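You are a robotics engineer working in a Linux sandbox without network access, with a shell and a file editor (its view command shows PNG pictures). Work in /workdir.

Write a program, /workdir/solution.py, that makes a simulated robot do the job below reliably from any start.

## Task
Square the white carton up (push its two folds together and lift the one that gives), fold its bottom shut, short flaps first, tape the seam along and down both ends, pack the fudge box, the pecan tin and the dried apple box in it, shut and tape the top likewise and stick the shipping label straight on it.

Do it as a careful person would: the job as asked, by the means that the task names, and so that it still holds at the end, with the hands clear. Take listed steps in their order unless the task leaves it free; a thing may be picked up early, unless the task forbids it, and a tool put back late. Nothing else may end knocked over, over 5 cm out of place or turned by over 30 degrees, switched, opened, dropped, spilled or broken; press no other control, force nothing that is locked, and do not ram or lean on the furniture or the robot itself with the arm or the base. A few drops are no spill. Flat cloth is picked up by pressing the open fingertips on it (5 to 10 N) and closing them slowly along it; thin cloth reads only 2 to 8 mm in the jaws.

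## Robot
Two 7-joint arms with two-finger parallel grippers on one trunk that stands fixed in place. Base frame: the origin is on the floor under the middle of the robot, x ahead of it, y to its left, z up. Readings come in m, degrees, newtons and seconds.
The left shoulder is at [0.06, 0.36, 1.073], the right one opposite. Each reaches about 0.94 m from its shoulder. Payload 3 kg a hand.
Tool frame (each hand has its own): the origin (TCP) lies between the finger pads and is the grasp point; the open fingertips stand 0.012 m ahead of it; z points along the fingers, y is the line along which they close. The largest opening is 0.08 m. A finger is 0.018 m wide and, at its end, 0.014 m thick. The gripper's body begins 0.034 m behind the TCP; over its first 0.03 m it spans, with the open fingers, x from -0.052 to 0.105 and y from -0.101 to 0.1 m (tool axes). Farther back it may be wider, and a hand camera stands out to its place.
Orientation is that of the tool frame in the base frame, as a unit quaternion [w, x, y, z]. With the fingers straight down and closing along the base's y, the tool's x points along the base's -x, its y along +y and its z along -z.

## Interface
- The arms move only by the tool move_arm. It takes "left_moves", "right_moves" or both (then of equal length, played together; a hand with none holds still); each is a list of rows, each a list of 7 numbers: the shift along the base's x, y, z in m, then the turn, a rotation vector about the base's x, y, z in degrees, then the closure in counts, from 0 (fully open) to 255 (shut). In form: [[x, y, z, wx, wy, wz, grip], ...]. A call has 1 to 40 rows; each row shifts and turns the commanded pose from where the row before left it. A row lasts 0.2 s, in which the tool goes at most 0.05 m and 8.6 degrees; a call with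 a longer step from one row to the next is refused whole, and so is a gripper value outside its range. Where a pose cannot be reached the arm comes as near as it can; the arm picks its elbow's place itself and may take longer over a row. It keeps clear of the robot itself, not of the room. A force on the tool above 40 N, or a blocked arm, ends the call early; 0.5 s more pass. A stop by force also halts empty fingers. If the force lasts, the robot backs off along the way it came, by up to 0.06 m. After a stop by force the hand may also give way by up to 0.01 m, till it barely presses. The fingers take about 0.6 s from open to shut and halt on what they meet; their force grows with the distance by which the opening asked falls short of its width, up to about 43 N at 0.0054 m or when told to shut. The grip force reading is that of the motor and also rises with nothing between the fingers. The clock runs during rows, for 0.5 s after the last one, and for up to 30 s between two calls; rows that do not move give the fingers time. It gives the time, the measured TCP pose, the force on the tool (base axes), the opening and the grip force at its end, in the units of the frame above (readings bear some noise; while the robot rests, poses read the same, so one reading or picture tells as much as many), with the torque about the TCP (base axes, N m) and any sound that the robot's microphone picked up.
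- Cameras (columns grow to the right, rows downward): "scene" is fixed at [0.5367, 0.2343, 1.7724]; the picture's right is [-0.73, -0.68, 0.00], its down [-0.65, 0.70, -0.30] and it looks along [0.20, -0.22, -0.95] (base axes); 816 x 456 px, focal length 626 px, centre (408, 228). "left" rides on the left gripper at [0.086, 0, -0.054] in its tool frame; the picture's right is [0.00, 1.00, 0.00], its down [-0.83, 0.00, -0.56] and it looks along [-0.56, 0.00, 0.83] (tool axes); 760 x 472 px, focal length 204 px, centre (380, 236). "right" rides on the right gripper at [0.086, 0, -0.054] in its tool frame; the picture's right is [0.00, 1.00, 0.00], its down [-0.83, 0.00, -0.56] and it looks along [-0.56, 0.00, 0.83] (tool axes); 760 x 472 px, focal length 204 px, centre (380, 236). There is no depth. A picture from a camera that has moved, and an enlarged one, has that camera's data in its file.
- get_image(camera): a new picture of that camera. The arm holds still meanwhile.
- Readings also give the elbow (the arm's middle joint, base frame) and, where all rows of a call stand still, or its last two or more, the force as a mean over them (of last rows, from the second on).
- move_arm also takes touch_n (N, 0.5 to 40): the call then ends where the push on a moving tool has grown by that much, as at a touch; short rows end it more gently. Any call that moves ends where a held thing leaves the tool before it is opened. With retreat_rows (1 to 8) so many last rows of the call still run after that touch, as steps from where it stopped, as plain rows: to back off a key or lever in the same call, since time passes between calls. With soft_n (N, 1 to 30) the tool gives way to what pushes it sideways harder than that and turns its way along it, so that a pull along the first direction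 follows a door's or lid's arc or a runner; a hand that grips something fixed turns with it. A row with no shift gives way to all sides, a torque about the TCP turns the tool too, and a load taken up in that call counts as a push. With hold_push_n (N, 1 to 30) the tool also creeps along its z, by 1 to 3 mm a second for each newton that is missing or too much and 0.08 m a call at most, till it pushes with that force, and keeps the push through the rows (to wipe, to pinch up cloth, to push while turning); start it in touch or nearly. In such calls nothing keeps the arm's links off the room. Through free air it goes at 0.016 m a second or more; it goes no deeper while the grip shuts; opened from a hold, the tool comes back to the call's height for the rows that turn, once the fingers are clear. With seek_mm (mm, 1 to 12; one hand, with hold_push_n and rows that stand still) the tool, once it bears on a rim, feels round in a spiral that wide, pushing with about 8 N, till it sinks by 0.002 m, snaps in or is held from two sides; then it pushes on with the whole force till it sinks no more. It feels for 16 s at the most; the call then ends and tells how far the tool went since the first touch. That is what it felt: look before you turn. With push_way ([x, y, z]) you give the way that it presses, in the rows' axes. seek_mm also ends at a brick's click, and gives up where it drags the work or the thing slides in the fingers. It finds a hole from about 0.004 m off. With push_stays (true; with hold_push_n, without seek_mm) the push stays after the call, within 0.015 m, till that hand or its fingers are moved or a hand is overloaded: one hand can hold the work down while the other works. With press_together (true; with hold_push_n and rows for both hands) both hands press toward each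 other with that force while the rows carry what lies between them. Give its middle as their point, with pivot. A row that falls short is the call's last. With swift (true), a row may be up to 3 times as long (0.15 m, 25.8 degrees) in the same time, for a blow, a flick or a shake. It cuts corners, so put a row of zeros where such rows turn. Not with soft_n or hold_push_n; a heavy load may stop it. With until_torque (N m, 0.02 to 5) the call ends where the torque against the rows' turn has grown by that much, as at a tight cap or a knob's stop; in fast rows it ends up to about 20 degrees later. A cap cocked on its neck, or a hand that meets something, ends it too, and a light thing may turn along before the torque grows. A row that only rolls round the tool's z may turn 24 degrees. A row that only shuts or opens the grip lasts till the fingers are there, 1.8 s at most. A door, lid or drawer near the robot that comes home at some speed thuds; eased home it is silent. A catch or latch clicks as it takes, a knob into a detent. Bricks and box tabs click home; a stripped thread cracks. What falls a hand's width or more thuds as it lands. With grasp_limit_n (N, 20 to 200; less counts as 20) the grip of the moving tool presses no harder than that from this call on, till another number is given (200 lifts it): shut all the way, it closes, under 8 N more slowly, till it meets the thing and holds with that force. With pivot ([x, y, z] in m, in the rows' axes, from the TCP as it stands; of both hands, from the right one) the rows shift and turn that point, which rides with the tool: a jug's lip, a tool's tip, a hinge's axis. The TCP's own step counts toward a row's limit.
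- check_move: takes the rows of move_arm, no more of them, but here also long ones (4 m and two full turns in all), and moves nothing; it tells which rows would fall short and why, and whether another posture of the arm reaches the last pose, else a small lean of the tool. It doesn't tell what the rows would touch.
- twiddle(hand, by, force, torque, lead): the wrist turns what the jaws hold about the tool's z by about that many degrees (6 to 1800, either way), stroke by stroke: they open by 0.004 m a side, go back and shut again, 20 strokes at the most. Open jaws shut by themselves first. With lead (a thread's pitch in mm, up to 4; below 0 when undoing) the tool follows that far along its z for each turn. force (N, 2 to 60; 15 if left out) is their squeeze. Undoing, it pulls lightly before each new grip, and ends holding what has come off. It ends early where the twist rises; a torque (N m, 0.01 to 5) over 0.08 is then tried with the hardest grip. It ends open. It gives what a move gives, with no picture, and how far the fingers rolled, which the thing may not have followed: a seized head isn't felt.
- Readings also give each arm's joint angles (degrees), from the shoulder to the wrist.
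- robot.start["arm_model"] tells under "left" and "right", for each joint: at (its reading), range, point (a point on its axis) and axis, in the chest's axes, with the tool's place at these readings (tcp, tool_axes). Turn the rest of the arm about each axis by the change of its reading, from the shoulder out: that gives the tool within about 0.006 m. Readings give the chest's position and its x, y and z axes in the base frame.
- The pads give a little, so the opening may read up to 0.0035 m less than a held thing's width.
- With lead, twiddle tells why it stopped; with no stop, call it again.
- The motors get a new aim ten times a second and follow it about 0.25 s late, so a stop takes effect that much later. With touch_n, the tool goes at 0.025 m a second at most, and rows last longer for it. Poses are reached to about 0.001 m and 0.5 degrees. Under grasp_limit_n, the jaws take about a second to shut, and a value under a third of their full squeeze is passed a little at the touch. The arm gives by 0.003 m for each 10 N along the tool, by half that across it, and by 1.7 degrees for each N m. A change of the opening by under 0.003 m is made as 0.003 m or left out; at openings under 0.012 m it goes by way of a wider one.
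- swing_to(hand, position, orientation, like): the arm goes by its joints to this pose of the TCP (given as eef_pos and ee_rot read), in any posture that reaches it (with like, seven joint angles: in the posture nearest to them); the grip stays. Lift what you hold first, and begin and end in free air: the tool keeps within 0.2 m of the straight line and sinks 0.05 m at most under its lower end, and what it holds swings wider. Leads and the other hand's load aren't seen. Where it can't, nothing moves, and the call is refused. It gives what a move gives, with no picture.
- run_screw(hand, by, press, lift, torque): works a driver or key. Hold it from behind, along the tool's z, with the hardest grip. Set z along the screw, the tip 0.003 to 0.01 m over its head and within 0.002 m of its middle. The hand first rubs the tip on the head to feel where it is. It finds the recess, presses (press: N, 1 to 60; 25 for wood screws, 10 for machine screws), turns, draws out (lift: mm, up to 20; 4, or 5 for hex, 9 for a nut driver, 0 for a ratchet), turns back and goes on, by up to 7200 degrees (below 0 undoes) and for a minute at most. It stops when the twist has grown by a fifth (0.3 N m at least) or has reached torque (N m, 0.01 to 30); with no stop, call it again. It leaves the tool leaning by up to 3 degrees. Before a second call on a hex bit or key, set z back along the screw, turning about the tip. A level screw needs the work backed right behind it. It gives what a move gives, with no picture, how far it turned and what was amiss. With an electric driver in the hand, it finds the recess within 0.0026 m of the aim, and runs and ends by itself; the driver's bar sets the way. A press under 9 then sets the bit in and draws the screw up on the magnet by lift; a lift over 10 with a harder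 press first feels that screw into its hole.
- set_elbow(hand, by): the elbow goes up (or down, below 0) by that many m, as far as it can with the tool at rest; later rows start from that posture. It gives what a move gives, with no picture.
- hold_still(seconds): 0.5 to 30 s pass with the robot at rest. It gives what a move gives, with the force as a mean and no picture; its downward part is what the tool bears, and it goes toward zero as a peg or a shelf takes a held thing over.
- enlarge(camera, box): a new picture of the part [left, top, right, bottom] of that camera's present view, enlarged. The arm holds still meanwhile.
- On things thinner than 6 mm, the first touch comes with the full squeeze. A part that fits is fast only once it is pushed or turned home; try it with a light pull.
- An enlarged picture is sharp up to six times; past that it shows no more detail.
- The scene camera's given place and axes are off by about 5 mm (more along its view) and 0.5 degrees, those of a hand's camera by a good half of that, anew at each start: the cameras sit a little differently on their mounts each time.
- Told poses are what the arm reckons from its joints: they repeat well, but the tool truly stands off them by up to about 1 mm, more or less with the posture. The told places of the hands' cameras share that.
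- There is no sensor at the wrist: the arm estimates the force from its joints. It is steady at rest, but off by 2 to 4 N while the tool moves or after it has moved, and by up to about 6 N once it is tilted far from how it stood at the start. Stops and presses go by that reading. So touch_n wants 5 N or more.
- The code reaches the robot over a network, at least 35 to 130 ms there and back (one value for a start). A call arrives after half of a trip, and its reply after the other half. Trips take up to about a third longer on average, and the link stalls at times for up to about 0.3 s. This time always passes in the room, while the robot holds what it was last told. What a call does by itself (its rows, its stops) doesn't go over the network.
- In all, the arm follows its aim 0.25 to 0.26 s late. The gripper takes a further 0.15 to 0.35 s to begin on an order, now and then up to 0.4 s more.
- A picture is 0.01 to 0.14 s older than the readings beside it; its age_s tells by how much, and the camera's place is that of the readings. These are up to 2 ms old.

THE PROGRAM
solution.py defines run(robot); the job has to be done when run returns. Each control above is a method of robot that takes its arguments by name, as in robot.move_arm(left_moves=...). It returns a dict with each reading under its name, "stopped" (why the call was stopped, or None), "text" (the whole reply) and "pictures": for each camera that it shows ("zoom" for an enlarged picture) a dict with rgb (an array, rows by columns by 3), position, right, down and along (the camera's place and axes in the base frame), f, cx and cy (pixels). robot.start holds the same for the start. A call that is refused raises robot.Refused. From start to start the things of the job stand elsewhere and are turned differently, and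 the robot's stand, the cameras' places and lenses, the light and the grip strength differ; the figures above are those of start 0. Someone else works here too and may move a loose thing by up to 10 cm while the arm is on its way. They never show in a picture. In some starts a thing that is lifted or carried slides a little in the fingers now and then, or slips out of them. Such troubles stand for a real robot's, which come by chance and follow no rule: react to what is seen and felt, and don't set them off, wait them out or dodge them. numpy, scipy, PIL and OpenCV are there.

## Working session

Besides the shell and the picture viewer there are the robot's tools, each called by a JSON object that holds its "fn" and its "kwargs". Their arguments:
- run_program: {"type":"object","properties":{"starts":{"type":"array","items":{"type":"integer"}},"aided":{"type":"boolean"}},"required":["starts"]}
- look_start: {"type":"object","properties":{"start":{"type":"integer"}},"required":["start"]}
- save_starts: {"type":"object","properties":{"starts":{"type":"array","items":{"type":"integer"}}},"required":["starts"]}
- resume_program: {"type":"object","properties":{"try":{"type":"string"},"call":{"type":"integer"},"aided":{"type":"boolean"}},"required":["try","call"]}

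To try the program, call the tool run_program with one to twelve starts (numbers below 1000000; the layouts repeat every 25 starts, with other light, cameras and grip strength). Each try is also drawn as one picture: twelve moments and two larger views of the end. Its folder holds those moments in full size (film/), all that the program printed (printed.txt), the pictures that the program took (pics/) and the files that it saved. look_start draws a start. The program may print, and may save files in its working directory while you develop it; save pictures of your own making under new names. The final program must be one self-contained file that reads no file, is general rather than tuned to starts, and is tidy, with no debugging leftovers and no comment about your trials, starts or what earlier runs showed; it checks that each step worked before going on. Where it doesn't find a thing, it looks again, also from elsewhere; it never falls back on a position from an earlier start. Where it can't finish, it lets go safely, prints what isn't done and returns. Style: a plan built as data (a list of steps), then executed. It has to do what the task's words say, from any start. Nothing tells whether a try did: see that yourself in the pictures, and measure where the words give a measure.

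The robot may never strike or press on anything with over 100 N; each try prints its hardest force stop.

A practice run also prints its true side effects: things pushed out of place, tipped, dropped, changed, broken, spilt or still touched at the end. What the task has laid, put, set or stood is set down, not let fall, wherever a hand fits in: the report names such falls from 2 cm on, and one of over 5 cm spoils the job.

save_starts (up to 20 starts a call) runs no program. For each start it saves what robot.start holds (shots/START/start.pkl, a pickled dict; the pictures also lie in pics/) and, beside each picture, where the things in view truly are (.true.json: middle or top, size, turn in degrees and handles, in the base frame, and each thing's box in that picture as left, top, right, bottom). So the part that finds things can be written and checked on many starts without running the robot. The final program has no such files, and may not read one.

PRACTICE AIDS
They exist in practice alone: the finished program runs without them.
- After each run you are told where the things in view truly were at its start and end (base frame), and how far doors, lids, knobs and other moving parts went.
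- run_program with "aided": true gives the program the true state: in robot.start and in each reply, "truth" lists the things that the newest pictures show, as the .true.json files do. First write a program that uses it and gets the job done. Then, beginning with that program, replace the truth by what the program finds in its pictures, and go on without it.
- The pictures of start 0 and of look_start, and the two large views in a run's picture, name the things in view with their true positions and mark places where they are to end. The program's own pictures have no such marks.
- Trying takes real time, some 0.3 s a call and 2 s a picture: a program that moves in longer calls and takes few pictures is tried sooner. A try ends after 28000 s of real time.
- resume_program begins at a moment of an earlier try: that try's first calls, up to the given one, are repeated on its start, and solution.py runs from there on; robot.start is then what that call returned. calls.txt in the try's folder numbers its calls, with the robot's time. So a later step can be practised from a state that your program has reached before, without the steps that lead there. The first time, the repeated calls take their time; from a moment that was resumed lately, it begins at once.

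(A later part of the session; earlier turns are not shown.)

{"fn": "run_program", "kwargs": {"starts": [377,362,363,364,365,366,367,368,369,370,371,372]}}

```text
start 377: the program ran to its end; ended at 1307 s after 663 calls; force stops 0; side effects: none; picture: runs/095_start377/film.png
truly, at the start (base frame, m): fudge box middle [0.629, -0.02, 0.758], turned -164.0 degrees; white carton inside top [0.524, 0.365, 0.818], turned -68.0 degrees; pecan tin middle [0.693, -0.165, 0.771], turned 56.0 degrees; dried apple box middle [0.901, -0.071, 0.76], turned 11.0 degrees; shipping label middle [0.82, 0.047, 0.815], turned -64.0 degrees; white carton left bottom flap middle [0.473, 0.383, 0.748], turned to 0.0 degrees (shut 90.0, open 0.0); white carton front bottom flap middle [0.483, 0.349, 0.742], turned to 0.0 degrees (shut 90.0, open 0.0); white carton left wall middle [0.552, 0.415, 0.748], turned to 2.0 degrees (shut 90.0, open 0.0); white carton back bottom flap middle [0.539, 0.21, 0.751], turned to 0.0 degrees (shut 90.0, open 0.0); white carton back wall middle [0.621, 0.243, 0.751], turned to 178.0 degrees (shut 90.0, open 0.0); white carton right bottom flap middle [0.556, 0.179, 0.744], turned to -0.0 degrees (shut 90.0, open 0.0); white carton left top flap middle [0.63, 0.447, 0.748], turned to 0.0 degrees (shut 90.0, open 0.0); white carton front top flap middle [0.647, 0.416, 0.742], turned to 0.0 degrees (shut 90.0, open 0.0); white carton back top flap middle [0.704, 0.277, 0.751], turned to 0.0 degrees (shut 90.0, open 0.0); blue tape gun middle [0.6, 0.641, 0.769], turned 4.0 degrees
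truly, at the end (base frame, m): white carton middle [0.678, 0.166, 0.792], turned -91.0 degrees; shipping label middle [0.572, 0.152, 0.845], turned -1.0 degrees; white carton right top flap middle [0.597, 0.091, 0.839], turned to 89.9 degrees (shut 90.0, open 0.0); white carton left top flap middle [0.604, 0.238, 0.839], turned to 89.9 degrees (shut 90.0, open 0.0); white carton right wall middle [0.598, 0.052, 0.792], turned to 87.4 degrees (shut 90.0, open 0.0); white carton left wall middle [0.603, 0.276, 0.792], turned to 87.4 degrees (shut 90.0, open 0.0); white carton back top flap middle [0.562, 0.162, 0.843], turned to 90.2 degrees (shut 90.0, open 0.0); white carton front top flap middle [0.639, 0.167, 0.843], turned to 90.2 degrees (shut 90.0, open 0.0); white carton back wall middle [0.524, 0.163, 0.792], turned to 92.6 degrees (shut 90.0, open 0.0); blue tape gun middle [0.6, 0.64, 0.769], turned 3.0 degrees; white carton back bottom flap middle [0.562, 0.162, 0.742], turned to 90.0 degrees (shut 90.0, open 0.0); white carton front bottom flap middle [0.639, 0.167, 0.742], turned to 90.0 degrees (shut 90.0, open 0.0); label feeder middle [0.844, 0.058, 0.777], turned -64.0 degrees
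truly, parts that move: white carton left bottom flap turns from 90 (shut) to 0 (open) degrees: 0 at the start, 0 to 108.1 on the way, 89.7 at the end; white carton front bottom flap turns from 90 (shut) to 0 (open) degrees: 0 at the start, -4 to 90.3 on the way, 90 at the end; white carton left wall turns from 90 (shut) to 0 (open) degrees: 2 at the start, 2 to 94.6 on the way, 87.4 at the end; white carton back bottom flap turns from 90 (shut) to 0 (open) degrees: 0 at the start, -1.4 to 90.3 on the way, 90 at the end; white carton back wall turns from 90 (shut) to 0 (open) degrees: 178 at the start, 85.4 to 178 on the way, 92.6 at the end; white carton right bottom flap turns from 90 (shut) to 0 (open) degrees: -0 at the start, -0 to 107.8 on the way, 89.7 at the end; white carton left top flap turns from 90 (shut) to 0 (open) degrees: 0 at the start, -127.5 to 101.4 on the way, 89.9 at the end; white carton front top flap turns from 90 (shut) to 0 (open) degrees: 0 at the start, -36.2 to 90.3 on the way, 90.2 at the end
Could not make room: the carton does not slide to where there is room.
Could not tape one half of the top: a move was stopped (stopped in row 16 (left hand): the held thing left the tool; the commanded pose is now the measured one).
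The carton is packed, taped and labelled.

start 362: the program ran to its end; ended at 969 s after 503 calls; force stops 1, the hardest at 40 N; side effects: none; picture: runs/095_start362/film.png
truly, at the start (base frame, m): fudge box middle [0.677, -0.237, 0.758], turned 3.0 degrees; white carton inside top [0.643, 0.178, 0.818], turned -89.0 degrees; pecan tin middle [0.507, -0.434, 0.771], turned -43.0 degrees; dried apple box middle [0.642, -0.367, 0.76], turned -29.0 degrees; shipping label middle [0.803, -0.216, 0.815], turned -115.0 degrees; white carton left bottom flap middle [0.602, 0.213, 0.748], turned to 0.0 degrees (shut 90.0, open 0.0); white carton front bottom flap middle [0.599, 0.177, 0.742], turned to 0.0 degrees (shut 90.0, open 0.0); white carton back bottom flap middle [0.601, 0.027, 0.751], turned to 0.0 degrees (shut 90.0, open 0.0); white carton left wall middle [0.687, 0.214, 0.748], turned to 2.0 degrees (shut 90.0, open 0.0); white carton right bottom flap middle [0.606, -0.008, 0.744], turned to -0.0 degrees (shut 90.0, open 0.0); white carton back wall middle [0.69, 0.029, 0.751], turned to 178.0 degrees (shut 90.0, open 0.0); white carton right wall middle [0.691, -0.006, 0.744], turned to 2.0 degrees (shut 90.0, open 0.0); label feeder middle [0.826, -0.227, 0.777], turned -115.0 degrees; white carton left top flap middle [0.772, 0.216, 0.748], turned to 0.0 degrees (shut 90.0, open 0.0); white carton front top flap middle [0.776, 0.18, 0.742], turned to 0.0 degrees (shut 90.0, open 0.0); white carton back top flap middle [0.779, 0.031, 0.751], turned to 0.0 degrees (shut 90.0, open 0.0)
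truly, at the end (base frame, m): white carton middle [0.76, 0.053, 0.792], turned -99.0 degrees; shipping label middle [0.656, 0.055, 0.845], turned -8.0 degrees; white carton right top flap middle [0.671, -0.011, 0.839], turned to 89.9 degrees (shut 90.0, open 0.0); white carton left top flap middle [0.697, 0.134, 0.839], turned to 89.9 degrees (shut 90.0, open 0.0); white carton right wall middle [0.667, -0.049, 0.792], turned to 87.4 degrees (shut 90.0, open 0.0); white carton left wall middle [0.701, 0.172, 0.792], turned to 87.4 degrees (shut 90.0, open 0.0); white carton back top flap middle [0.645, 0.064, 0.843], turned to 90.2 degrees (shut 90.0, open 0.0); white carton front top flap middle [0.723, 0.059, 0.843], turned to 90.2 degrees (shut 90.0, open 0.0); white carton back wall middle [0.608, 0.07, 0.792], turned to 92.6 degrees (shut 90.0, open 0.0); blue tape gun middle [0.922, 0.405, 0.769], turned -45.0 degrees; label feeder middle [0.827, -0.226, 0.777], turned -115.0 degrees
truly, parts that move: white carton left bottom flap turns from 90 (shut) to 0 (open) degrees: 0 at the start, 0 to 109.2 on the way, 89.7 at the end; white carton front bottom flap turns from 90 (shut) to 0 (open) degrees: 0 at the start, -1.6 to 90.3 on the way, 90 at the end; white carton back bottom flap turns from 90 (shut) to 0 (open) degrees: 0 at the start, -1.3 to 90.3 on the way, 90 at the end; white carton left wall turns from 90 (shut) to 0 (open) degrees: 2 at the start, 2 to 93.2 on the way, 87.4 at the end; white carton right bottom flap turns from 90 (shut) to 0 (open) degrees: -0 at the start, -0 to 107.1 on the way, 89.7 at the end; white carton back wall turns from 90 (shut) to 0 (open) degrees: 178 at the start, 86.8 to 178 on the way, 92.6 at the end; white carton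 right wall turns from 90 (shut) to 0 (open) degrees: 2 at the start, 2 to 93.2 on the way, 87.4 at the end; white carton left top flap turns from 90 (shut) to 0 (open) degrees: 0 at the start, -125.8 to 101.4 on the way, 89.9 at the end
Could not lay the label on the lid: a move was stopped (stopped in row 2 (right hand): the force on the tool passed its limit at 40 N (the readings are from after the stop); the commanded pose is now the measured one).
The carton is packed, taped and labelled.

start 363: the program ran to its end; ended at 1125 s after 551 calls; force stops 0; side effects: none; picture: runs/095_start363/film.png
truly, at the start (base frame, m): fudge box middle [0.65, -0.035, 0.758], turned -164.0 degrees; white carton inside top [0.701, 0.348, 0.818], turned -80.0 degrees; pecan tin middle [0.764, -0.037, 0.771], turned -52.0 degrees; dried apple box middle [0.653, -0.144, 0.76], turned -82.0 degrees; shipping label middle [0.873, -0.027, 0.815], turned -100.0 degrees; white carton left bottom flap middle [0.655, 0.376, 0.748], turned to 0.0 degrees (shut 90.0, open 0.0); white carton front bottom flap middle [0.657, 0.341, 0.742], turned to 0.0 degrees (shut 90.0, open 0.0); white carton left wall middle [0.738, 0.391, 0.748], turned to 2.0 degrees (shut 90.0, open 0.0); white carton back bottom flap middle [0.684, 0.193, 0.751], turned to 0.0 degrees (shut 90.0, open 0.0); white carton right bottom flap middle [0.694, 0.159, 0.744], turned to -0.0 degrees (shut 90.0, open 0.0); white carton back wall middle [0.771, 0.209, 0.751], turned to 178.0 degrees (shut 90.0, open 0.0); white carton left top flap middle [0.822, 0.406, 0.748], turned to 0.0 degrees (shut 90.0, open 0.0)
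truly, at the end (base frame, m): white carton middle [0.753, 0.177, 0.792], turned -93.0 degrees; shipping label middle [0.649, 0.165, 0.845], turned -2.0 degrees; white carton right top flap middle [0.671, 0.104, 0.839], turned to 89.9 degrees (shut 90.0, open 0.0); white carton left top flap middle [0.681, 0.251, 0.839], turned to 89.9 degrees (shut 90.0, open 0.0); white carton right wall middle [0.671, 0.065, 0.792], turned to 87.4 degrees (shut 90.0, open 0.0); white carton left wall middle [0.681, 0.289, 0.792], turned to 87.4 degrees (shut 90.0, open 0.0); white carton back top flap middle [0.637, 0.176, 0.843], turned to 90.2 degrees (shut 90.0, open 0.0); white carton front top flap middle [0.714, 0.179, 0.843], turned to 90.2 degrees (shut 90.0, open 0.0); white carton back wall middle [0.599, 0.177, 0.792], turned to 92.6 degrees (shut 90.0, open 0.0); blue tape gun middle [0.831, 0.624, 0.769], turned -24.0 degrees; label feeder middle [0.899, -0.031, 0.777], turned -100.0 degrees
truly, parts that move: white carton left bottom flap turns from 90 (shut) to 0 (open) degrees: 0 at the start, 0 to 108.3 on the way, 89.7 at the end; white carton front bottom flap turns from 90 (shut) to 0 (open) degrees: 0 at the start, -3.6 to 90.3 on the way, 90 at the end; white carton left wall turns from 90 (shut) to 0 (open) degrees: 2 at the start, 2 to 94 on the way, 87.4 at the end; white carton back bottom flap turns from 90 (shut) to 0 (open) degrees: 0 at the start, -1.5 to 90.3 on the way, 90 at the end; white carton right bottom flap turns from 90 (shut) to 0 (open) degrees: -0 at the start, -0 to 106 on the way, 89.7 at the end; white carton back wall turns from 90 (shut) to 0 (open) degrees: 178 at the start, 86 to 178 on the way, 92.6 at the end; white carton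 left top flap turns from 90 (shut) to 0 (open) degrees: 0 at the start, -125.9 to 101 on the way, 89.9 at the end; white carton front top flap turns from 90 (shut) to 0 (open) degrees: 0 at the start, -36.1 to 90.3 on the way, 90.2 at the end
The carton is packed, taped and labelled.

start 364: the program ran to its end; ended at 1065 s after 554 calls; force stops 0; side effects: none; picture: runs/095_start364/film.png
truly, at the start (base frame, m): fudge box middle [0.709, -0.354, 0.758], turned 6.0 degrees; white carton inside top [0.696, 0.142, 0.818], turned -90.0 degrees; pecan tin middle [0.604, -0.224, 0.771], turned 53.0 degrees; dried apple box middle [0.556, -0.345, 0.76], turned 163.0 degrees; shipping label middle [0.769, -0.222, 0.815], turned -77.0 degrees; white carton left bottom flap middle [0.655, 0.177, 0.748], turned to 0.0 degrees (shut 90.0, open 0.0); white carton front bottom flap middle [0.652, 0.142, 0.742], turned to 0.0 degrees (shut 90.0, open 0.0); white carton left wall middle [0.74, 0.178, 0.748], turned to 2.0 degrees (shut 90.0, open 0.0); white carton back bottom flap middle [0.653, -0.008, 0.751], turned to 0.0 degrees (shut 90.0, open 0.0); label feeder middle [0.794, -0.217, 0.777], turned -77.0 degrees; blue tape gun middle [0.739, 0.376, 0.769], turned 3.0 degrees; white carton left top flap middle [0.825, 0.178, 0.748], turned to 0.0 degrees (shut 90.0, open 0.0); white carton right bottom flap middle [0.657, -0.043, 0.744], turned to -0.0 degrees (shut 90.0, open 0.0); white carton back wall middle [0.742, -0.007, 0.751], turned to 178.0 degrees (shut 90.0, open 0.0); white carton front top flap middle [0.829, 0.143, 0.742], turned to 0.0 degrees (shut 90.0, open 0.0)
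truly, at the end (base frame, m): white carton middle [0.731, 0.022, 0.792], turned -104.0 degrees; shipping label middle [0.627, 0.028, 0.845], turned -14.0 degrees; white carton right top flap middle [0.636, -0.033, 0.839], turned to 89.9 degrees (shut 90.0, open 0.0); white carton left top flap middle [0.676, 0.109, 0.839], turned to 89.9 degrees (shut 90.0, open 0.0); blue tape gun middle [0.738, 0.374, 0.769], turned 2.0 degrees; white carton right wall middle [0.628, -0.07, 0.792], turned to 87.4 degrees (shut 90.0, open 0.0); white carton left wall middle [0.684, 0.146, 0.792], turned to 87.4 degrees (shut 90.0, open 0.0); white carton back top flap middle [0.618, 0.044, 0.843], turned to 90.2 degrees (shut 90.0, open 0.0); white carton front top flap middle [0.694, 0.032, 0.843], turned to 90.2 degrees (shut 90.0, open 0.0); white carton back wall middle [0.581, 0.054, 0.792], turned to 92.6 degrees (shut 90.0, open 0.0); label feeder middle [0.794, -0.217, 0.777], turned -77.0 degrees; white carton back bottom flap middle [0.618, 0.044, 0.742], turned to 90.0 degrees (shut 90.0, open 0.0); white carton front bottom flap middle [0.694, 0.032, 0.742], turned to 90.0 degrees (shut 90.0, open 0.0)
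truly, parts that move: white carton left bottom flap turns from 90 (shut) to 0 (open) degrees: 0 at the start, 0 to 108.5 on the way, 89.7 at the end; white carton front bottom flap turns from 90 (shut) to 0 (open) degrees: 0 at the start, -2.5 to 90.3 on the way, 90 at the end; white carton left wall turns from 90 (shut) to 0 (open) degrees: 2 at the start, 2 to 93.4 on the way, 87.4 at the end; white carton back bottom flap turns from 90 (shut) to 0 (open) degrees: 0 at the start, -2.4 to 90.3 on the way, 90 at the end; white carton left top flap turns from 90 (shut) to 0 (open) degrees: 0 at the start, -125.8 to 101.4 on the way, 89.9 at the end; white carton right bottom flap turns from 90 (shut) to 0 (open) degrees: -0 at the start, -0 to 108.2 on the way, 89.7 at the end; white carton back wall turns from 90 (shut) to 0 (open) degrees: 178 at the start, 86.6 to 178 on the way, 92.6 at the end; white carton front top flap turns from 90 (shut) to 0 (open) degrees: 0 at the start, -36.6 to 90.3 on the way, 90.2 at the end
The carton is packed, taped and labelled.

start 365: the program ran to its end; ended at 1357 s after 671 calls; force stops 0; side effects: none; picture: runs/095_start365/film.png
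truly, at the start (base frame, m): fudge box middle [0.62, -0.093, 0.758], turned 163.0 degrees; white carton inside top [0.601, 0.251, 0.818], turned -91.0 degrees; pecan tin middle [0.784, -0.069, 0.771], turned -39.0 degrees; dried apple box middle [0.604, -0.257, 0.76], turned 79.0 degrees; shipping label middle [0.754, -0.209, 0.815], turned -73.0 degrees; white carton left bottom flap middle [0.561, 0.286, 0.748], turned to 0.0 degrees (shut 90.0, open 0.0); white carton front bottom flap middle [0.557, 0.251, 0.742], turned to 0.0 degrees (shut 90.0, open 0.0); white carton left wall middle [0.646, 0.285, 0.748], turned to 2.0 degrees (shut 90.0, open 0.0); white carton back bottom flap middle [0.555, 0.101, 0.751], turned to 0.0 degrees (shut 90.0, open 0.0); white carton back wall middle [0.644, 0.1, 0.751], turned to 178.0 degrees (shut 90.0, open 0.0); white carton left top flap middle [0.731, 0.284, 0.748], turned to 0.0 degrees (shut 90.0, open 0.0); white carton front top flap middle [0.735, 0.249, 0.742], turned to 0.0 degrees (shut 90.0, open 0.0); white carton right bottom flap middle [0.559, 0.066, 0.744], turned to -0.0 degrees (shut 90.0, open 0.0); label feeder middle [0.779, -0.201, 0.777], turned -73.0 degrees; white carton right wall middle [0.643, 0.065, 0.744], turned to 2.0 degrees (shut 90.0, open 0.0); white carton back top flap middle [0.733, 0.099, 0.751], turned to 0.0 degrees (shut 90.0, open 0.0)
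truly, at the end (base frame, m): white carton middle [0.725, 0.156, 0.792], turned -97.0 degrees; shipping label middle [0.619, 0.149, 0.845], turned -6.0 degrees; white carton right top flap middle [0.639, 0.089, 0.839], turned to 89.9 degrees (shut 90.0, open 0.0); white carton left top flap middle [0.659, 0.235, 0.839], turned to 89.9 degrees (shut 90.0, open 0.0); white carton left wall middle [0.661, 0.273, 0.792], turned to 87.4 degrees (shut 90.0, open 0.0); white carton right wall middle [0.636, 0.051, 0.792], turned to 87.4 degrees (shut 90.0, open 0.0); blue tape gun middle [0.811, 0.464, 0.769], turned -14.0 degrees; white carton back top flap middle [0.61, 0.163, 0.843], turned to 90.2 degrees (shut 90.0, open 0.0); white carton front top flap middle [0.687, 0.16, 0.843], turned to 90.2 degrees (shut 90.0, open 0.0); white carton back wall middle [0.572, 0.167, 0.792], turned to 92.6 degrees (shut 90.0, open 0.0); label feeder middle [0.779, -0.201, 0.777], turned -73.0 degrees; white carton back bottom flap middle [0.61, 0.163, 0.742], turned to 90.0 degrees (shut 90.0, open 0.0); white carton front bottom flap middle [0.687, 0.16, 0.742], turned to 90.0 degrees (shut 90.0, open 0.0)
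truly, parts that move: white carton left bottom flap turns from 90 (shut) to 0 (open) degrees: 0 at the start, 0 to 108.7 on the way, 89.7 at the end; white carton front bottom flap turns from 90 (shut) to 0 (open) degrees: 0 at the start, -3.8 to 90.3 on the way, 90 at the end; white carton left wall turns from 90 (shut) to 0 (open) degrees: 2 at the start, 2 to 93.8 on the way, 87.4 at the end; white carton back bottom flap turns from 90 (shut) to 0 (open) degrees: 0 at the start, -1.3 to 90.3 on the way, 90 at the end; white carton back wall turns from 90 (shut) to 0 (open) degrees: 178 at the start, 86.2 to 178 on the way, 92.6 at the end; white carton left top flap turns from 90 (shut) to 0 (open) degrees: 0 at the start, -126.7 to 101 on the way, 89.9 at the end; white carton front top flap turns from 90 (shut) to 0 (open) degrees: 0 at the start, -36.3 to 90.3 on the way, 90.2 at the end; white carton right bottom flap turns from 90 (shut) to 0 (open) degrees: -0 at the start, -0 to 106.9 on the way, 89.7 at the end
Could not tape one half of the top: a move was stopped (stopped in row 15 (left hand): the held thing left the tool; the commanded pose is now the measured one).
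Could not tape the other half of the top: a move was stopped (stopped in row 11 (left hand): the held thing left the tool; the commanded pose is now the measured one).
The carton is packed, taped and labelled.

start 366: the program ran to its end; ended at 1144 s after 580 calls; force stops 0; side effects: none; picture: runs/095_start366/film.png
truly, at the start (base frame, m): fudge box middle [0.646, -0.033, 0.758], turned 176.0 degrees; white carton inside top [0.654, 0.344, 0.818], turned -75.0 degrees; pecan tin middle [0.815, 0.08, 0.771], turned -21.0 degrees; dried apple box middle [0.734, -0.157, 0.76], turned 37.0 degrees; shipping label middle [0.867, -0.046, 0.815], turned -106.0 degrees; white carton left bottom flap middle [0.606, 0.367, 0.748], turned to 0.0 degrees (shut 90.0, open 0.0); white carton front bottom flap middle [0.611, 0.332, 0.742], turned to 0.0 degrees (shut 90.0, open 0.0); white carton back bottom flap middle [0.651, 0.187, 0.751], turned to 0.0 degrees (shut 90.0, open 0.0); white carton left wall middle [0.688, 0.389, 0.748], turned to 2.0 degrees (shut 90.0, open 0.0); white carton right bottom flap middle [0.664, 0.155, 0.744], turned to -0.0 degrees (shut 90.0, open 0.0); white carton back wall middle [0.737, 0.211, 0.751], turned to 178.0 degrees (shut 90.0, open 0.0); white carton right wall middle [0.746, 0.177, 0.744], turned to 2.0 degrees (shut 90.0, open 0.0); white carton left top flap middle [0.77, 0.412, 0.748], turned to 0.0 degrees (shut 90.0, open 0.0); white carton front top flap middle [0.783, 0.379, 0.742], turned to 0.0 degrees (shut 90.0, open 0.0)
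truly, at the end (base frame, m): white carton middle [0.726, 0.159, 0.792], turned -95.0 degrees; shipping label middle [0.623, 0.151, 0.845], turned -4.0 degrees; white carton left top flap middle [0.657, 0.235, 0.839], turned to 89.9 degrees (shut 90.0, open 0.0); white carton right top flap middle [0.641, 0.089, 0.839], turned to 89.9 degrees (shut 90.0, open 0.0); white carton left wall middle [0.659, 0.274, 0.792], turned to 87.4 degrees (shut 90.0, open 0.0); white carton right wall middle [0.639, 0.051, 0.792], turned to 87.4 degrees (shut 90.0, open 0.0); white carton back top flap middle [0.61, 0.162, 0.843], turned to 90.2 degrees (shut 90.0, open 0.0); white carton front top flap middle [0.688, 0.162, 0.843], turned to 90.2 degrees (shut 90.0, open 0.0); white carton back wall middle [0.572, 0.166, 0.792], turned to 92.6 degrees (shut 90.0, open 0.0); blue tape gun middle [0.825, 0.583, 0.769], turned 5.0 degrees; white carton front bottom flap middle [0.688, 0.162, 0.742], turned to 90.0 degrees (shut 90.0, open 0.0); leaflet middle [1.053, 0.29, 0.873], turned -71.0 degrees; label feeder middle [0.892, -0.053, 0.777], turned -106.0 degrees
truly, parts that move: white carton left bottom flap turns from 90 (shut) to 0 (open) degrees: 0 at the start, 0 to 108 on the way, 89.7 at the end; white carton front bottom flap turns from 90 (shut) to 0 (open) degrees: 0 at the start, -3.8 to 90.3 on the way, 90 at the end; white carton back bottom flap turns from 90 (shut) to 0 (open) degrees: 0 at the start, -2.5 to 90.3 on the way, 90 at the end; white carton left wall turns from 90 (shut) to 0 (open) degrees: 2 at the start, 2 to 93.1 on the way, 87.4 at the end; white carton right bottom flap turns from 90 (shut) to 0 (open) degrees: -0 at the start, -0 to 105 on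 the way, 89.7 at the end; white carton back wall turns from 90 (shut) to 0 (open) degrees: 178 at the start, 86.9 to 178 on the way, 92.6 at the end; white carton right wall turns from 90 (shut) to 0 (open) degrees: 2 at the start, 2 to 93.1 on the way, 87.4 at the end; white carton left top flap turns from 90 (shut) to 0 (open) degrees: 0 at the start, -126.2 to 101 on the way, 89.9 at the end
The carton is packed, taped and labelled.

start 367: the program ran to its end; ended at 1015 s after 514 calls; force stops 0; side effects: none; picture: runs/095_start367/film.png
truly, at the start (base frame, m): fudge box middle [0.6, -0.06, 0.758], turned -78.0 degrees; white carton inside top [0.632, 0.312, 0.818], turned -88.0 degrees; pecan tin middle [0.698, -0.054, 0.771], turned 31.0 degrees; dried apple box middle [0.642, -0.169, 0.76], turned -85.0 degrees; shipping label middle [0.861, -0.013, 0.815], turned -98.0 degrees; white carton left bottom flap middle [0.59, 0.346, 0.748], turned to 0.0 degrees (shut 90.0, open 0.0); white carton front bottom flap middle [0.588, 0.31, 0.742], turned to 0.0 degrees (shut 90.0, open 0.0); white carton left wall middle [0.675, 0.349, 0.748], turned to 2.0 degrees (shut 90.0, open 0.0); white carton back bottom flap middle [0.593, 0.161, 0.751], turned to 0.0 degrees (shut 90.0, open 0.0); white carton right bottom flap middle [0.598, 0.126, 0.744], turned to -0.0 degrees (shut 90.0, open 0.0); white carton left top flap middle [0.76, 0.352, 0.748], turned to 0.0 degrees (shut 90.0, open 0.0); white carton back wall middle [0.682, 0.164, 0.751], turned to 178.0 degrees (shut 90.0, open 0.0); label feeder middle [0.886, -0.017, 0.777], turned -98.0 degrees; white carton front top flap middle [0.765, 0.317, 0.742], turned to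 0.0 degrees (shut 90.0, open 0.0); white carton right wall middle [0.683, 0.128, 0.744], turned to 2.0 degrees (shut 90.0, open 0.0); blue tape gun middle [0.642, 0.657, 0.769], turned -19.0 degrees
truly, at the end (base frame, m): white carton middle [0.675, 0.204, 0.792], turned -93.0 degrees; shipping label middle [0.57, 0.19, 0.845], turned -4.0 degrees; white carton right top flap middle [0.592, 0.132, 0.839], turned to 89.9 degrees (shut 90.0, open 0.0); white carton left top flap middle [0.604, 0.279, 0.839], turned to 89.9 degrees (shut 90.0, open 0.0); white carton right wall middle [0.592, 0.093, 0.792], turned to 87.4 degrees (shut 90.0, open 0.0); white carton left wall middle [0.604, 0.317, 0.792], turned to 87.4 degrees (shut 90.0, open 0.0); white carton back top flap middle [0.559, 0.204, 0.843], turned to 90.2 degrees (shut 90.0, open 0.0); blue tape gun middle [0.644, 0.652, 0.769], turned -20.0 degrees; white carton front top flap middle [0.637, 0.206, 0.843], turned to 90.2 degrees (shut 90.0, open 0.0); white carton back wall middle [0.521, 0.206, 0.792], turned to 92.6 degrees (shut 90.0, open 0.0); leaflet middle [0.951, 0.339, 0.873], turned -72.0 degrees; label feeder middle [0.887, -0.017, 0.777], turned -98.0 degrees
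truly, parts that move: white carton left bottom flap turns from 90 (shut) to 0 (open) degrees: 0 at the start, 0 to 109.7 on the way, 89.7 at the end; white carton front bottom flap turns from 90 (shut) to 0 (open) degrees: 0 at the start, -3.4 to 90.3 on the way, 90 at the end; white carton left wall turns from 90 (shut) to 0 (open) degrees: 2 at the start, 2 to 94.1 on the way, 87.4 at the end; white carton back bottom flap turns from 90 (shut) to 0 (open) degrees: 0 at the start, -1.3 to 90.3 on the way, 90 at the end; white carton right bottom flap turns from 90 (shut) to 0 (open) degrees: -0 at the start, -0 to 107.1 on the way, 89.7 at the end; white carton left top flap turns from 90 (shut) to 0 (open) degrees: 0 at the start, -126.9 to 101.1 on the way, 89.9 at the end; white carton back wall turns from 90 (shut) to 0 (open) degrees: 178 at the start, 85.9 to 178 on the way, 92.6 at the end; white carton front top flap turns from 90 (shut) to 0 (open) degrees: 0 at the start, -35.9 to 90.3 on the way, 90.2 at the end
The carton is packed, taped and labelled.

start 368: the program ran to its end; ended at 1136 s after 577 calls; force stops 0; side effects: none; picture: runs/095_start368/film.png
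truly, at the start (base frame, m): fudge box middle [0.859, -0.114, 0.758], turned -53.0 degrees; white carton inside top [0.604, 0.412, 0.818], turned -82.0 degrees; pecan tin middle [0.763, 0.104, 0.771], turned -73.0 degrees; dried apple box middle [0.74, -0.175, 0.76], turned 114.0 degrees; shipping label middle [0.896, 0.067, 0.815], turned -78.0 degrees; white carton left bottom flap middle [0.559, 0.441, 0.748], turned to 0.0 degrees (shut 90.0, open 0.0); white carton front bottom flap middle [0.56, 0.406, 0.742], turned to 0.0 degrees (shut 90.0, open 0.0); white carton back bottom flap middle [0.58, 0.257, 0.751], turned to 0.0 degrees (shut 90.0, open 0.0); white carton right bottom flap middle [0.589, 0.223, 0.744], turned to -0.0 degrees (shut 90.0, open 0.0); white carton left wall middle [0.643, 0.453, 0.748], turned to 2.0 degrees (shut 90.0, open 0.0); white carton back wall middle [0.668, 0.269, 0.751], turned to 178.0 degrees (shut 90.0, open 0.0); white carton right wall middle [0.673, 0.234, 0.744], turned to 2.0 degrees (shut 90.0, open 0.0)
truly, at the end (base frame, m): white carton middle [0.758, 0.23, 0.792], turned -87.0 degrees; shipping label middle [0.651, 0.208, 0.845], turned 3.0 degrees; white carton left top flap middle [0.679, 0.296, 0.839], turned to 89.9 degrees (shut 90.0, open 0.0); white carton right top flap middle [0.684, 0.149, 0.839], turned to 89.9 degrees (shut 90.0, open 0.0); white carton left wall middle [0.675, 0.334, 0.792], turned to 87.4 degrees (shut 90.0, open 0.0); white carton right wall middle [0.688, 0.111, 0.792], turned to 87.4 degrees (shut 90.0, open 0.0); white carton back top flap middle [0.643, 0.217, 0.843], turned to 90.2 degrees (shut 90.0, open 0.0); white carton front top flap middle [0.72, 0.228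, 0.843], turned to 90.2 degrees (shut 90.0, open 0.0); blue tape gun middle [0.657, 0.67, 0.769], turned 11.0 degrees; white carton back wall middle [0.605, 0.215, 0.792], turned to 92.6 degrees (shut 90.0, open 0.0); white carton back bottom flap middle [0.643, 0.217, 0.742], turned to 90.0 degrees (shut 90.0, open 0.0); white carton front bottom flap middle [0.72, 0.228, 0.742], turned to 90.0 degrees (shut 90.0, open 0.0); leaflet middle [1.049, 0.485, 0.873], turned -83.0 degrees; label feeder middle [0.921, 0.072, 0.777], turned -78.0 degrees
truly, parts that move: white carton left bottom flap turns from 90 (shut) to 0 (open) degrees: 0 at the start, 0 to 107.8 on the way, 89.7 at the end; white carton front bottom flap turns from 90 (shut) to 0 (open) degrees: 0 at the start, -3.5 to 90.3 on the way, 90 at the end; white carton back bottom flap turns from 90 (shut) to 0 (open) degrees: 0 at the start, -1.4 to 90.3 on the way, 90 at the end; white carton right bottom flap turns from 90 (shut) to 0 (open) degrees: -0 at the start, -0 to 105.7 on the way, 89.7 at the end; white carton left wall turns from 90 (shut) to 0 (open) degrees: 2 at the start, 2 to 93.9 on the way, 87.4 at the end; white carton back wall turns from 90 (shut) to 0 (open) degrees: 178 at the start, 86.1 to 178 on the way, 92.6 at the end; white carton right wall turns from 90 (shut) to 0 (open) degrees: 2 at the start, 2 to 87.7 on the way, 87.4 at the end; white carton left top flap turns from 90 (shut) to 0 (open) degrees: 0 at the start, -125.8 to 106.2 on the way, 89.9 at the end
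The carton is packed, taped and labelled.

start 369: the program ran to its end; ended at 1164 s after 592 calls; force stops 0; side effects: none; picture: runs/095_start369/film.png
truly, at the start (base frame, m): fudge box middle [0.652, -0.141, 0.758], turned 3.0 degrees; white carton inside top [0.596, 0.305, 0.818], turned -82.0 degrees; pecan tin middle [0.723, -0.012, 0.771], turned -122.0 degrees; dried apple box middle [0.774, -0.154, 0.76], turned 91.0 degrees; shipping label middle [0.871, -0.069, 0.815], turned -74.0 degrees; white carton left bottom flap middle [0.551, 0.334, 0.748], turned to 0.0 degrees (shut 90.0, open 0.0); white carton front bottom flap middle [0.552, 0.299, 0.742], turned to 0.0 degrees (shut 90.0, open 0.0); label feeder middle [0.896, -0.062, 0.777], turned -74.0 degrees; white carton right bottom flap middle [0.581, 0.116, 0.744], turned to -0.0 degrees (shut 90.0, open 0.0); white carton right wall middle [0.665, 0.128, 0.744], turned to 2.0 degrees (shut 90.0, open 0.0); white carton left wall middle [0.635, 0.346, 0.748], turned to 2.0 degrees (shut 90.0, open 0.0); white carton back bottom flap middle [0.572, 0.15, 0.751], turned to 0.0 degrees (shut 90.0, open 0.0); white carton back wall middle [0.66, 0.163, 0.751], turned to 178.0 degrees (shut 90.0, open 0.0); white carton right top flap middle [0.749, 0.139, 0.744], turned to -0.0 degrees (shut 90.0, open 0.0); white carton back top flap middle [0.748, 0.175, 0.751], turned to 0.0 degrees (shut 90.0, open 0.0); white carton left top flap middle [0.719, 0.357, 0.748], turned to 0.0 degrees (shut 90.0, open 0.0)
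truly, at the end (base frame, m): white carton middle [0.74, 0.124, 0.792], turned -92.0 degrees; shipping label middle [0.634, 0.111, 0.845], turned -3.0 degrees; white carton right top flap middle [0.658, 0.05, 0.839], turned to 89.9 degrees (shut 90.0, open 0.0); white carton left top flap middle [0.668, 0.197, 0.839], turned to 89.9 degrees (shut 90.0, open 0.0); white carton right wall middle [0.658, 0.012, 0.792], turned to 87.4 degrees (shut 90.0, open 0.0); white carton left wall middle [0.668, 0.235, 0.792], turned to 87.4 degrees (shut 90.0, open 0.0); white carton back top flap middle [0.624, 0.122, 0.843], turned to 90.2 degrees (shut 90.0, open 0.0); white carton front top flap middle [0.702, 0.125, 0.843], turned to 90.2 degrees (shut 90.0, open 0.0); white carton back wall middle [0.586, 0.124, 0.792], turned to 92.6 degrees (shut 90.0, open 0.0); leaflet middle [1.038, 0.334, 0.873], turned -99.0 degrees; white carton back bottom flap middle [0.624, 0.122, 0.742], turned to 90.0 degrees (shut 90.0, open 0.0); white carton front bottom flap middle [0.702, 0.125, 0.742], turned to 90.0 degrees (shut 90.0, open 0.0); label feeder middle [0.896, -0.062, 0.777], turned -74.0 degrees; blue tape gun middle [0.727, 0.69, 0.769], turned 13.0 degrees
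truly, parts that move: white carton left bottom flap turns from 90 (shut) to 0 (open) degrees: 0 at the start, 0 to 106.6 on the way, 89.7 at the end; white carton front bottom flap turns from 90 (shut) to 0 (open) degrees: 0 at the start, -2.9 to 90.3 on the way, 90 at the end; white carton right bottom flap turns from 90 (shut) to 0 (open) degrees: -0 at the start, -0 to 105.5 on the way, 89.7 at the end; white carton right wall turns from 90 (shut) to 0 (open) degrees: 2 at the start, 2 to 94.9 on the way, 87.4 at the end; white carton left wall turns from 90 (shut) to 0 (open) degrees: 2 at the start, 2 to 94.9 on the way, 87.4 at the end; white carton back bottom flap turns from 90 (shut) to 0 (open) degrees: 0 at the start, -2.8 to 90.3 on the way, 90 at the end; white carton back wall turns from 90 (shut) to 0 (open) degrees: 178 at the start, 85.1 to 178 on the way, 92.6 at the end; white carton right top flap turns from 90 (shut) to 0 (open) degrees: -0 at the start, -125.1 to 103.3 on the way, 89.9 at the end
The carton is packed, taped and labelled.

start 370: the program ran to its end; ended at 1345 s after 667 calls; force stops 0; side effects: none; picture: runs/095_start370/film.png
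truly, at the start (base frame, m): white carton middle [0.659, 0.304, 0.742], turned 111.0 degrees; fudge box middle [0.625, 0.081, 0.758], turned 106.0 degrees; white carton inside top [0.701, 0.32, 0.818], turned 111.0 degrees; pecan tin middle [0.804, -0.048, 0.771], turned 113.0 degrees; dried apple box middle [0.689, -0.113, 0.76], turned 78.0 degrees; shipping label middle [0.749, 0.097, 0.815], turned -101.0 degrees; white carton back top flap middle [0.522, 0.411, 0.751], turned to 0.0 degrees (shut 90.0, open 0.0); white carton back wall middle [0.605, 0.443, 0.751], turned to 178.0 degrees (shut 90.0, open 0.0); white carton front top flap middle [0.577, 0.271, 0.742], turned to 0.0 degrees (shut 90.0, open 0.0); white carton left top flap middle [0.593, 0.24, 0.748], turned to 0.0 degrees (shut 90.0, open 0.0); white carton back bottom flap middle [0.688, 0.476, 0.751], turned to 0.0 degrees (shut 90.0, open 0.0); white carton left wall middle [0.672, 0.271, 0.748], turned to 2.0 degrees (shut 90.0, open 0.0); white carton front bottom flap middle [0.742, 0.336, 0.742], turned to 0.0 degrees (shut 90.0, open 0.0); white carton left bottom flap middle [0.751, 0.302, 0.748], turned to 0.0 degrees (shut 90.0, open 0.0)
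truly, at the end (base frame, m): white carton middle [0.67, 0.342, 0.792], turned -98.0 degrees; shipping label middle [0.566, 0.34, 0.845], turned -7.0 degrees; white carton right top flap middle [0.582, 0.276, 0.839], turned to 89.9 degrees (shut 90.0, open 0.0); white carton left top flap middle [0.605, 0.421, 0.839], turned to 89.9 degrees (shut 90.0, open 0.0); white carton right wall middle [0.579, 0.238, 0.792], turned to 87.4 degrees (shut 90.0, open 0.0); white carton left wall middle [0.608, 0.459, 0.792], turned to 87.4 degrees (shut 90.0, open 0.0); blue tape gun middle [0.752, 0.704, 0.769], turned -18.0 degrees; white carton back top flap middle [0.555, 0.35, 0.843], turned to 90.2 degrees (shut 90.0, open 0.0); white carton front top flap middle [0.632, 0.347, 0.843], turned to 90.2 degrees (shut 90.0, open 0.0); white carton back wall middle [0.517, 0.355, 0.792], turned to 92.6 degrees (shut 90.0, open 0.0); label feeder middle [0.774, 0.093, 0.777], turned -101.0 degrees; white carton front bottom flap middle [0.632, 0.347, 0.742], turned to 90.0 degrees (shut 90.0, open 0.0)
truly, parts that move: white carton back top flap turns from 90 (shut) to 0 (open) degrees: 0 at the start, -17.2 to 90.3 on the way, 90.2 at the end; white carton back wall turns from 90 (shut) to 0 (open) degrees: 178 at the start, 85.5 to 178 on the way, 92.6 at the end; white carton front top flap turns from 90 (shut) to 0 (open) degrees: 0 at the start, -36 to 90.3 on the way, 90.2 at the end; white carton left top flap turns from 90 (shut) to 0 (open) degrees: 0 at the start, -126.3 to 101 on the way, 89.9 at the end; white carton back bottom flap turns from 90 (shut) to 0 (open) degrees: 0 at the start, -3 to 90.3 on the way, 90 at the end; white carton left wall turns from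 90 (shut) to 0 (open) degrees: 2 at the start, 2 to 94.5 on the way, 87.4 at the end; white carton front bottom flap turns from 90 (shut) to 0 (open) degrees: 0 at the start, -2.8 to 90.3 on the way, 90 at the end; white carton left bottom flap turns from 90 (shut) to 0 (open) degrees: 0 at the start, 0 to 108 on the way, 89.7 at the end
Could not tape the other half of the bottom: the tape has not stuck.
Could not pack the dried apple box: the dried apple box can't be reached.
The carton is packed, taped and labelled.

start 371: the program ran to its end; ended at 1300 s after 674 calls; force stops 0; side effects: none; picture: runs/095_start371/film.png
truly, at the start (base frame, m): fudge box middle [0.665, -0.154, 0.758], turned -131.0 degrees; white carton inside top [0.655, 0.284, 0.818], turned -88.0 degrees; pecan tin middle [0.559, -0.082, 0.771], turned 67.0 degrees; dried apple box middle [0.768, -0.215, 0.76], turned -170.0 degrees; shipping label middle [0.815, -0.086, 0.815], turned -88.0 degrees; white carton left bottom flap middle [0.613, 0.318, 0.748], turned to 0.0 degrees (shut 90.0, open 0.0); white carton front bottom flap middle [0.61, 0.283, 0.742], turned to 0.0 degrees (shut 90.0, open 0.0); white carton back bottom flap middle [0.615, 0.133, 0.751], turned to 0.0 degrees (shut 90.0, open 0.0); white carton left wall middle [0.698, 0.32, 0.748], turned to 2.0 degrees (shut 90.0, open 0.0); white carton right bottom flap middle [0.62, 0.098, 0.744], turned to -0.0 degrees (shut 90.0, open 0.0); white carton back wall middle [0.704, 0.136, 0.751], turned to 178.0 degrees (shut 90.0, open 0.0); white carton right wall middle [0.705, 0.1, 0.744], turned to 2.0 degrees (shut 90.0, open 0.0); white carton left top flap middle [0.783, 0.323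, 0.748], turned to 0.0 degrees (shut 90.0, open 0.0); white carton front top flap middle [0.788, 0.288, 0.742], turned to 0.0 degrees (shut 90.0, open 0.0); white carton back top flap middle [0.792, 0.138, 0.751], turned to 0.0 degrees (shut 90.0, open 0.0); label feeder middle [0.841, -0.086, 0.777], turned -88.0 degrees
truly, at the end (base frame, m): white carton middle [0.743, 0.109, 0.792], turned -98.0 degrees; shipping label middle [0.639, 0.103, 0.845], turned -8.0 degrees; white carton right top flap middle [0.655, 0.043, 0.839], turned to 89.9 degrees (shut 90.0, open 0.0); white carton left top flap middle [0.678, 0.189, 0.839], turned to 89.9 degrees (shut 90.0, open 0.0); white carton right wall middle [0.651, 0.005, 0.792], turned to 87.4 degrees (shut 90.0, open 0.0); white carton left wall middle [0.682, 0.227, 0.792], turned to 87.4 degrees (shut 90.0, open 0.0); white carton back top flap middle [0.628, 0.118, 0.843], turned to 90.2 degrees (shut 90.0, open 0.0); white carton front top flap middle [0.705, 0.114, 0.843], turned to 90.2 degrees (shut 90.0, open 0.0); white carton back wall middle [0.59, 0.123, 0.792], turned to 92.6 degrees (shut 90.0, open 0.0); blue tape gun middle [0.72, 0.597, 0.769], turned -5.0 degrees; white carton back bottom flap middle [0.628, 0.118, 0.742], turned to 90.0 degrees (shut 90.0, open 0.0); label feeder middle [0.841, -0.086, 0.777], turned -88.0 degrees; leaflet middle [1.035, 0.22, 0.873], turned -88.0 degrees
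truly, parts that move: white carton left bottom flap turns from 90 (shut) to 0 (open) degrees: 0 at the start, 0 to 108.2 on the way, 89.7 at the end; white carton front bottom flap turns from 90 (shut) to 0 (open) degrees: 0 at the start, -4 to 90.3 on the way, 90 at the end; white carton back bottom flap turns from 90 (shut) to 0 (open) degrees: 0 at the start, -5.1 to 90.3 on the way, 90 at the end; white carton left wall turns from 90 (shut) to 0 (open) degrees: 2 at the start, 2 to 93.6 on the way, 87.4 at the end; white carton right bottom flap turns from 90 (shut) to 0 (open) degrees: -0 at the start, -0 to 106.8 on the way, 89.7 at the end; white carton back wall turns from 90 (shut) to 0 (open) degrees: 178 at the start, 86.4 to 178 on the way, 92.6 at the end; white carton right wall turns from 90 (shut) to 0 (open) degrees: 2 at the start, 2 to 93.6 on the way, 87.4 at the end; white carton left top flap turns from 90 (shut) to 0 (open) degrees: 0 at the start, -126.2 to 101.1 on the way, 89.9 at the end
Could not tape one half of the bottom: a move was stopped (stopped in row 21 (left hand): the held thing left the tool; the commanded pose is now the measured one).
Could not tape the other half of the bottom: a move was stopped (stopped in row 13 (left hand): the held thing left the tool; the commanded pose is now the measured one).
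Could not tape the other half of the bottom: the tape has not stuck.
The carton is packed, taped and labelled.

start 372: the program ran to its end; ended at 1137 s after 568 calls; force stops 0; side effects: none; picture: runs/095_start372/film.png
truly, at the start (base frame, m): fudge box middle [0.623, -0.069, 0.758], turned 161.0 degrees; white carton inside top [0.638, 0.293, 0.818], turned -74.0 degrees; pecan tin middle [0.63, -0.171, 0.771], turned 110.0 degrees; dried apple box middle [0.793, -0.201, 0.76], turned 81.0 degrees; shipping label middle [0.79, -0.022, 0.815], turned -91.0 degrees; white carton left bottom flap middle [0.589, 0.315, 0.748], turned to 0.0 degrees (shut 90.0, open 0.0); white carton left wall middle [0.671, 0.339, 0.748], turned to 2.0 degrees (shut 90.0, open 0.0); white carton front bottom flap middle [0.595, 0.281, 0.742], turned to 0.0 degrees (shut 90.0, open 0.0); label feeder middle [0.816, -0.022, 0.777], turned -91.0 degrees; white carton left top flap middle [0.752, 0.362, 0.748], turned to 0.0 degrees (shut 90.0, open 0.0); white carton front top flap middle [0.766, 0.33, 0.742], turned to 0.0 degrees (shut 90.0, open 0.0); white carton back bottom flap middle [0.637, 0.136, 0.751], turned to 0.0 degrees (shut 90.0, open 0.0); white carton back wall middle [0.722, 0.161, 0.751], turned to 178.0 degrees (shut 90.0, open 0.0); white carton right bottom flap middle [0.65, 0.104, 0.744], turned to -0.0 degrees (shut 90.0, open 0.0); white carton back top flap middle [0.807, 0.186, 0.751], turned to 0.0 degrees (shut 90.0, open 0.0)
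truly, at the end (base frame, m): white carton middle [0.714, 0.173, 0.792], turned -100.0 degrees; shipping label middle [0.609, 0.173, 0.845], turned -10.0 degrees; white carton right top flap middle [0.623, 0.111, 0.839], turned to 89.9 degrees (shut 90.0, open 0.0); white carton left top flap middle [0.652, 0.256, 0.839], turned to 89.9 degrees (shut 90.0, open 0.0); white carton right wall middle [0.618, 0.073, 0.792], turned to 87.4 degrees (shut 90.0, open 0.0); white carton left wall middle [0.657, 0.293, 0.792], turned to 87.4 degrees (shut 90.0, open 0.0); white carton back top flap middle [0.599, 0.187, 0.843], turned to 90.2 degrees (shut 90.0, open 0.0); white carton front top flap middle [0.676, 0.18, 0.843], turned to 90.2 degrees (shut 90.0, open 0.0); white carton back wall middle [0.561, 0.193, 0.792], turned to 92.6 degrees (shut 90.0, open 0.0); blue tape gun middle [0.732, 0.652, 0.769], turned -14.0 degrees; white carton back bottom flap middle [0.599, 0.187, 0.742], turned to 90.0 degrees (shut 90.0, open 0.0); label feeder middle [0.816, -0.022, 0.777], turned -91.0 degrees; white carton front bottom flap middle [0.676, 0.18, 0.742], turned to 90.0 degrees (shut 90.0, open 0.0); leaflet middle [1.026, 0.315, 0.873], turned -74.0 degrees
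truly, parts that move: white carton left bottom flap turns from 90 (shut) to 0 (open) degrees: 0 at the start, 0 to 108.5 on the way, 89.7 at the end; white carton left wall turns from 90 (shut) to 0 (open) degrees: 2 at the start, 2 to 93.6 on the way, 87.4 at the end; white carton front bottom flap turns from 90 (shut) to 0 (open) degrees: 0 at the start, -3.9 to 90.3 on the way, 90 at the end; white carton left top flap turns from 90 (shut) to 0 (open) degrees: 0 at the start, -126.2 to 101 on the way, 89.9 at the end; white carton front top flap turns from 90 (shut) to 0 (open) degrees: 0 at the start, -36.1 to 90.3 on the way, 90.2 at the end; white carton back bottom flap turns from 90 (shut) to 0 (open) degrees: 0 at the start, -1.4 to 90.3 on the way, 90 at the end; white carton back wall turns from 90 (shut) to 0 (open) degrees: 178 at the start, 86.4 to 178 on the way, 92.6 at the end; white carton right bottom flap turns from 90 (shut) to 0 (open) degrees: -0 at the start, -0 to 107.3 on the way, 89.7 at the end
Could not tape one half of the bottom: a move was stopped (stopped in row 5 (left hand): the held thing left the tool; the commanded pose is now the measured one).
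The carton is packed, taped and labelled.
```

```bash
cd /workdir && cmp solution.py dev/final_095.py && echo same && ls runs/095_start362 runs/095_start362/film && ls runs/095_start362/pics | tail -24 && grep -n -i "stop" runs/095_start362/calls.txt | head; sed -n 1,3p runs/095_start362/calls.txt | cut -c1-200
```

```text
same
runs/095_start362:
calls.txt
film
film.png
pics
printed.txt
solution.py

runs/095_start362/film:
00_0s.png
01_42s.png
02_81s.png
03_110s.png
04_157s.png
05_226s.png
06_324s.png
07_450s.png
08_631s.png
09_746s.png
10_871s.png
11_969s.png
466_left.json
466_left.png
508_left.json
508_left.png
509_right.json
509_right.png
513_right.json
513_right.png
524_left.json
524_left.png
525_right.json
525_right.png
529_right.json
529_right.png
537_right.json
537_right.png
548_left.json
548_left.png
549_right.json
549_right.png
556_left.json
556_left.png
557_right.json
557_right.png
1 3.4 s move_arm
2 3.5 s get_image
3 4.5 s get_image
```

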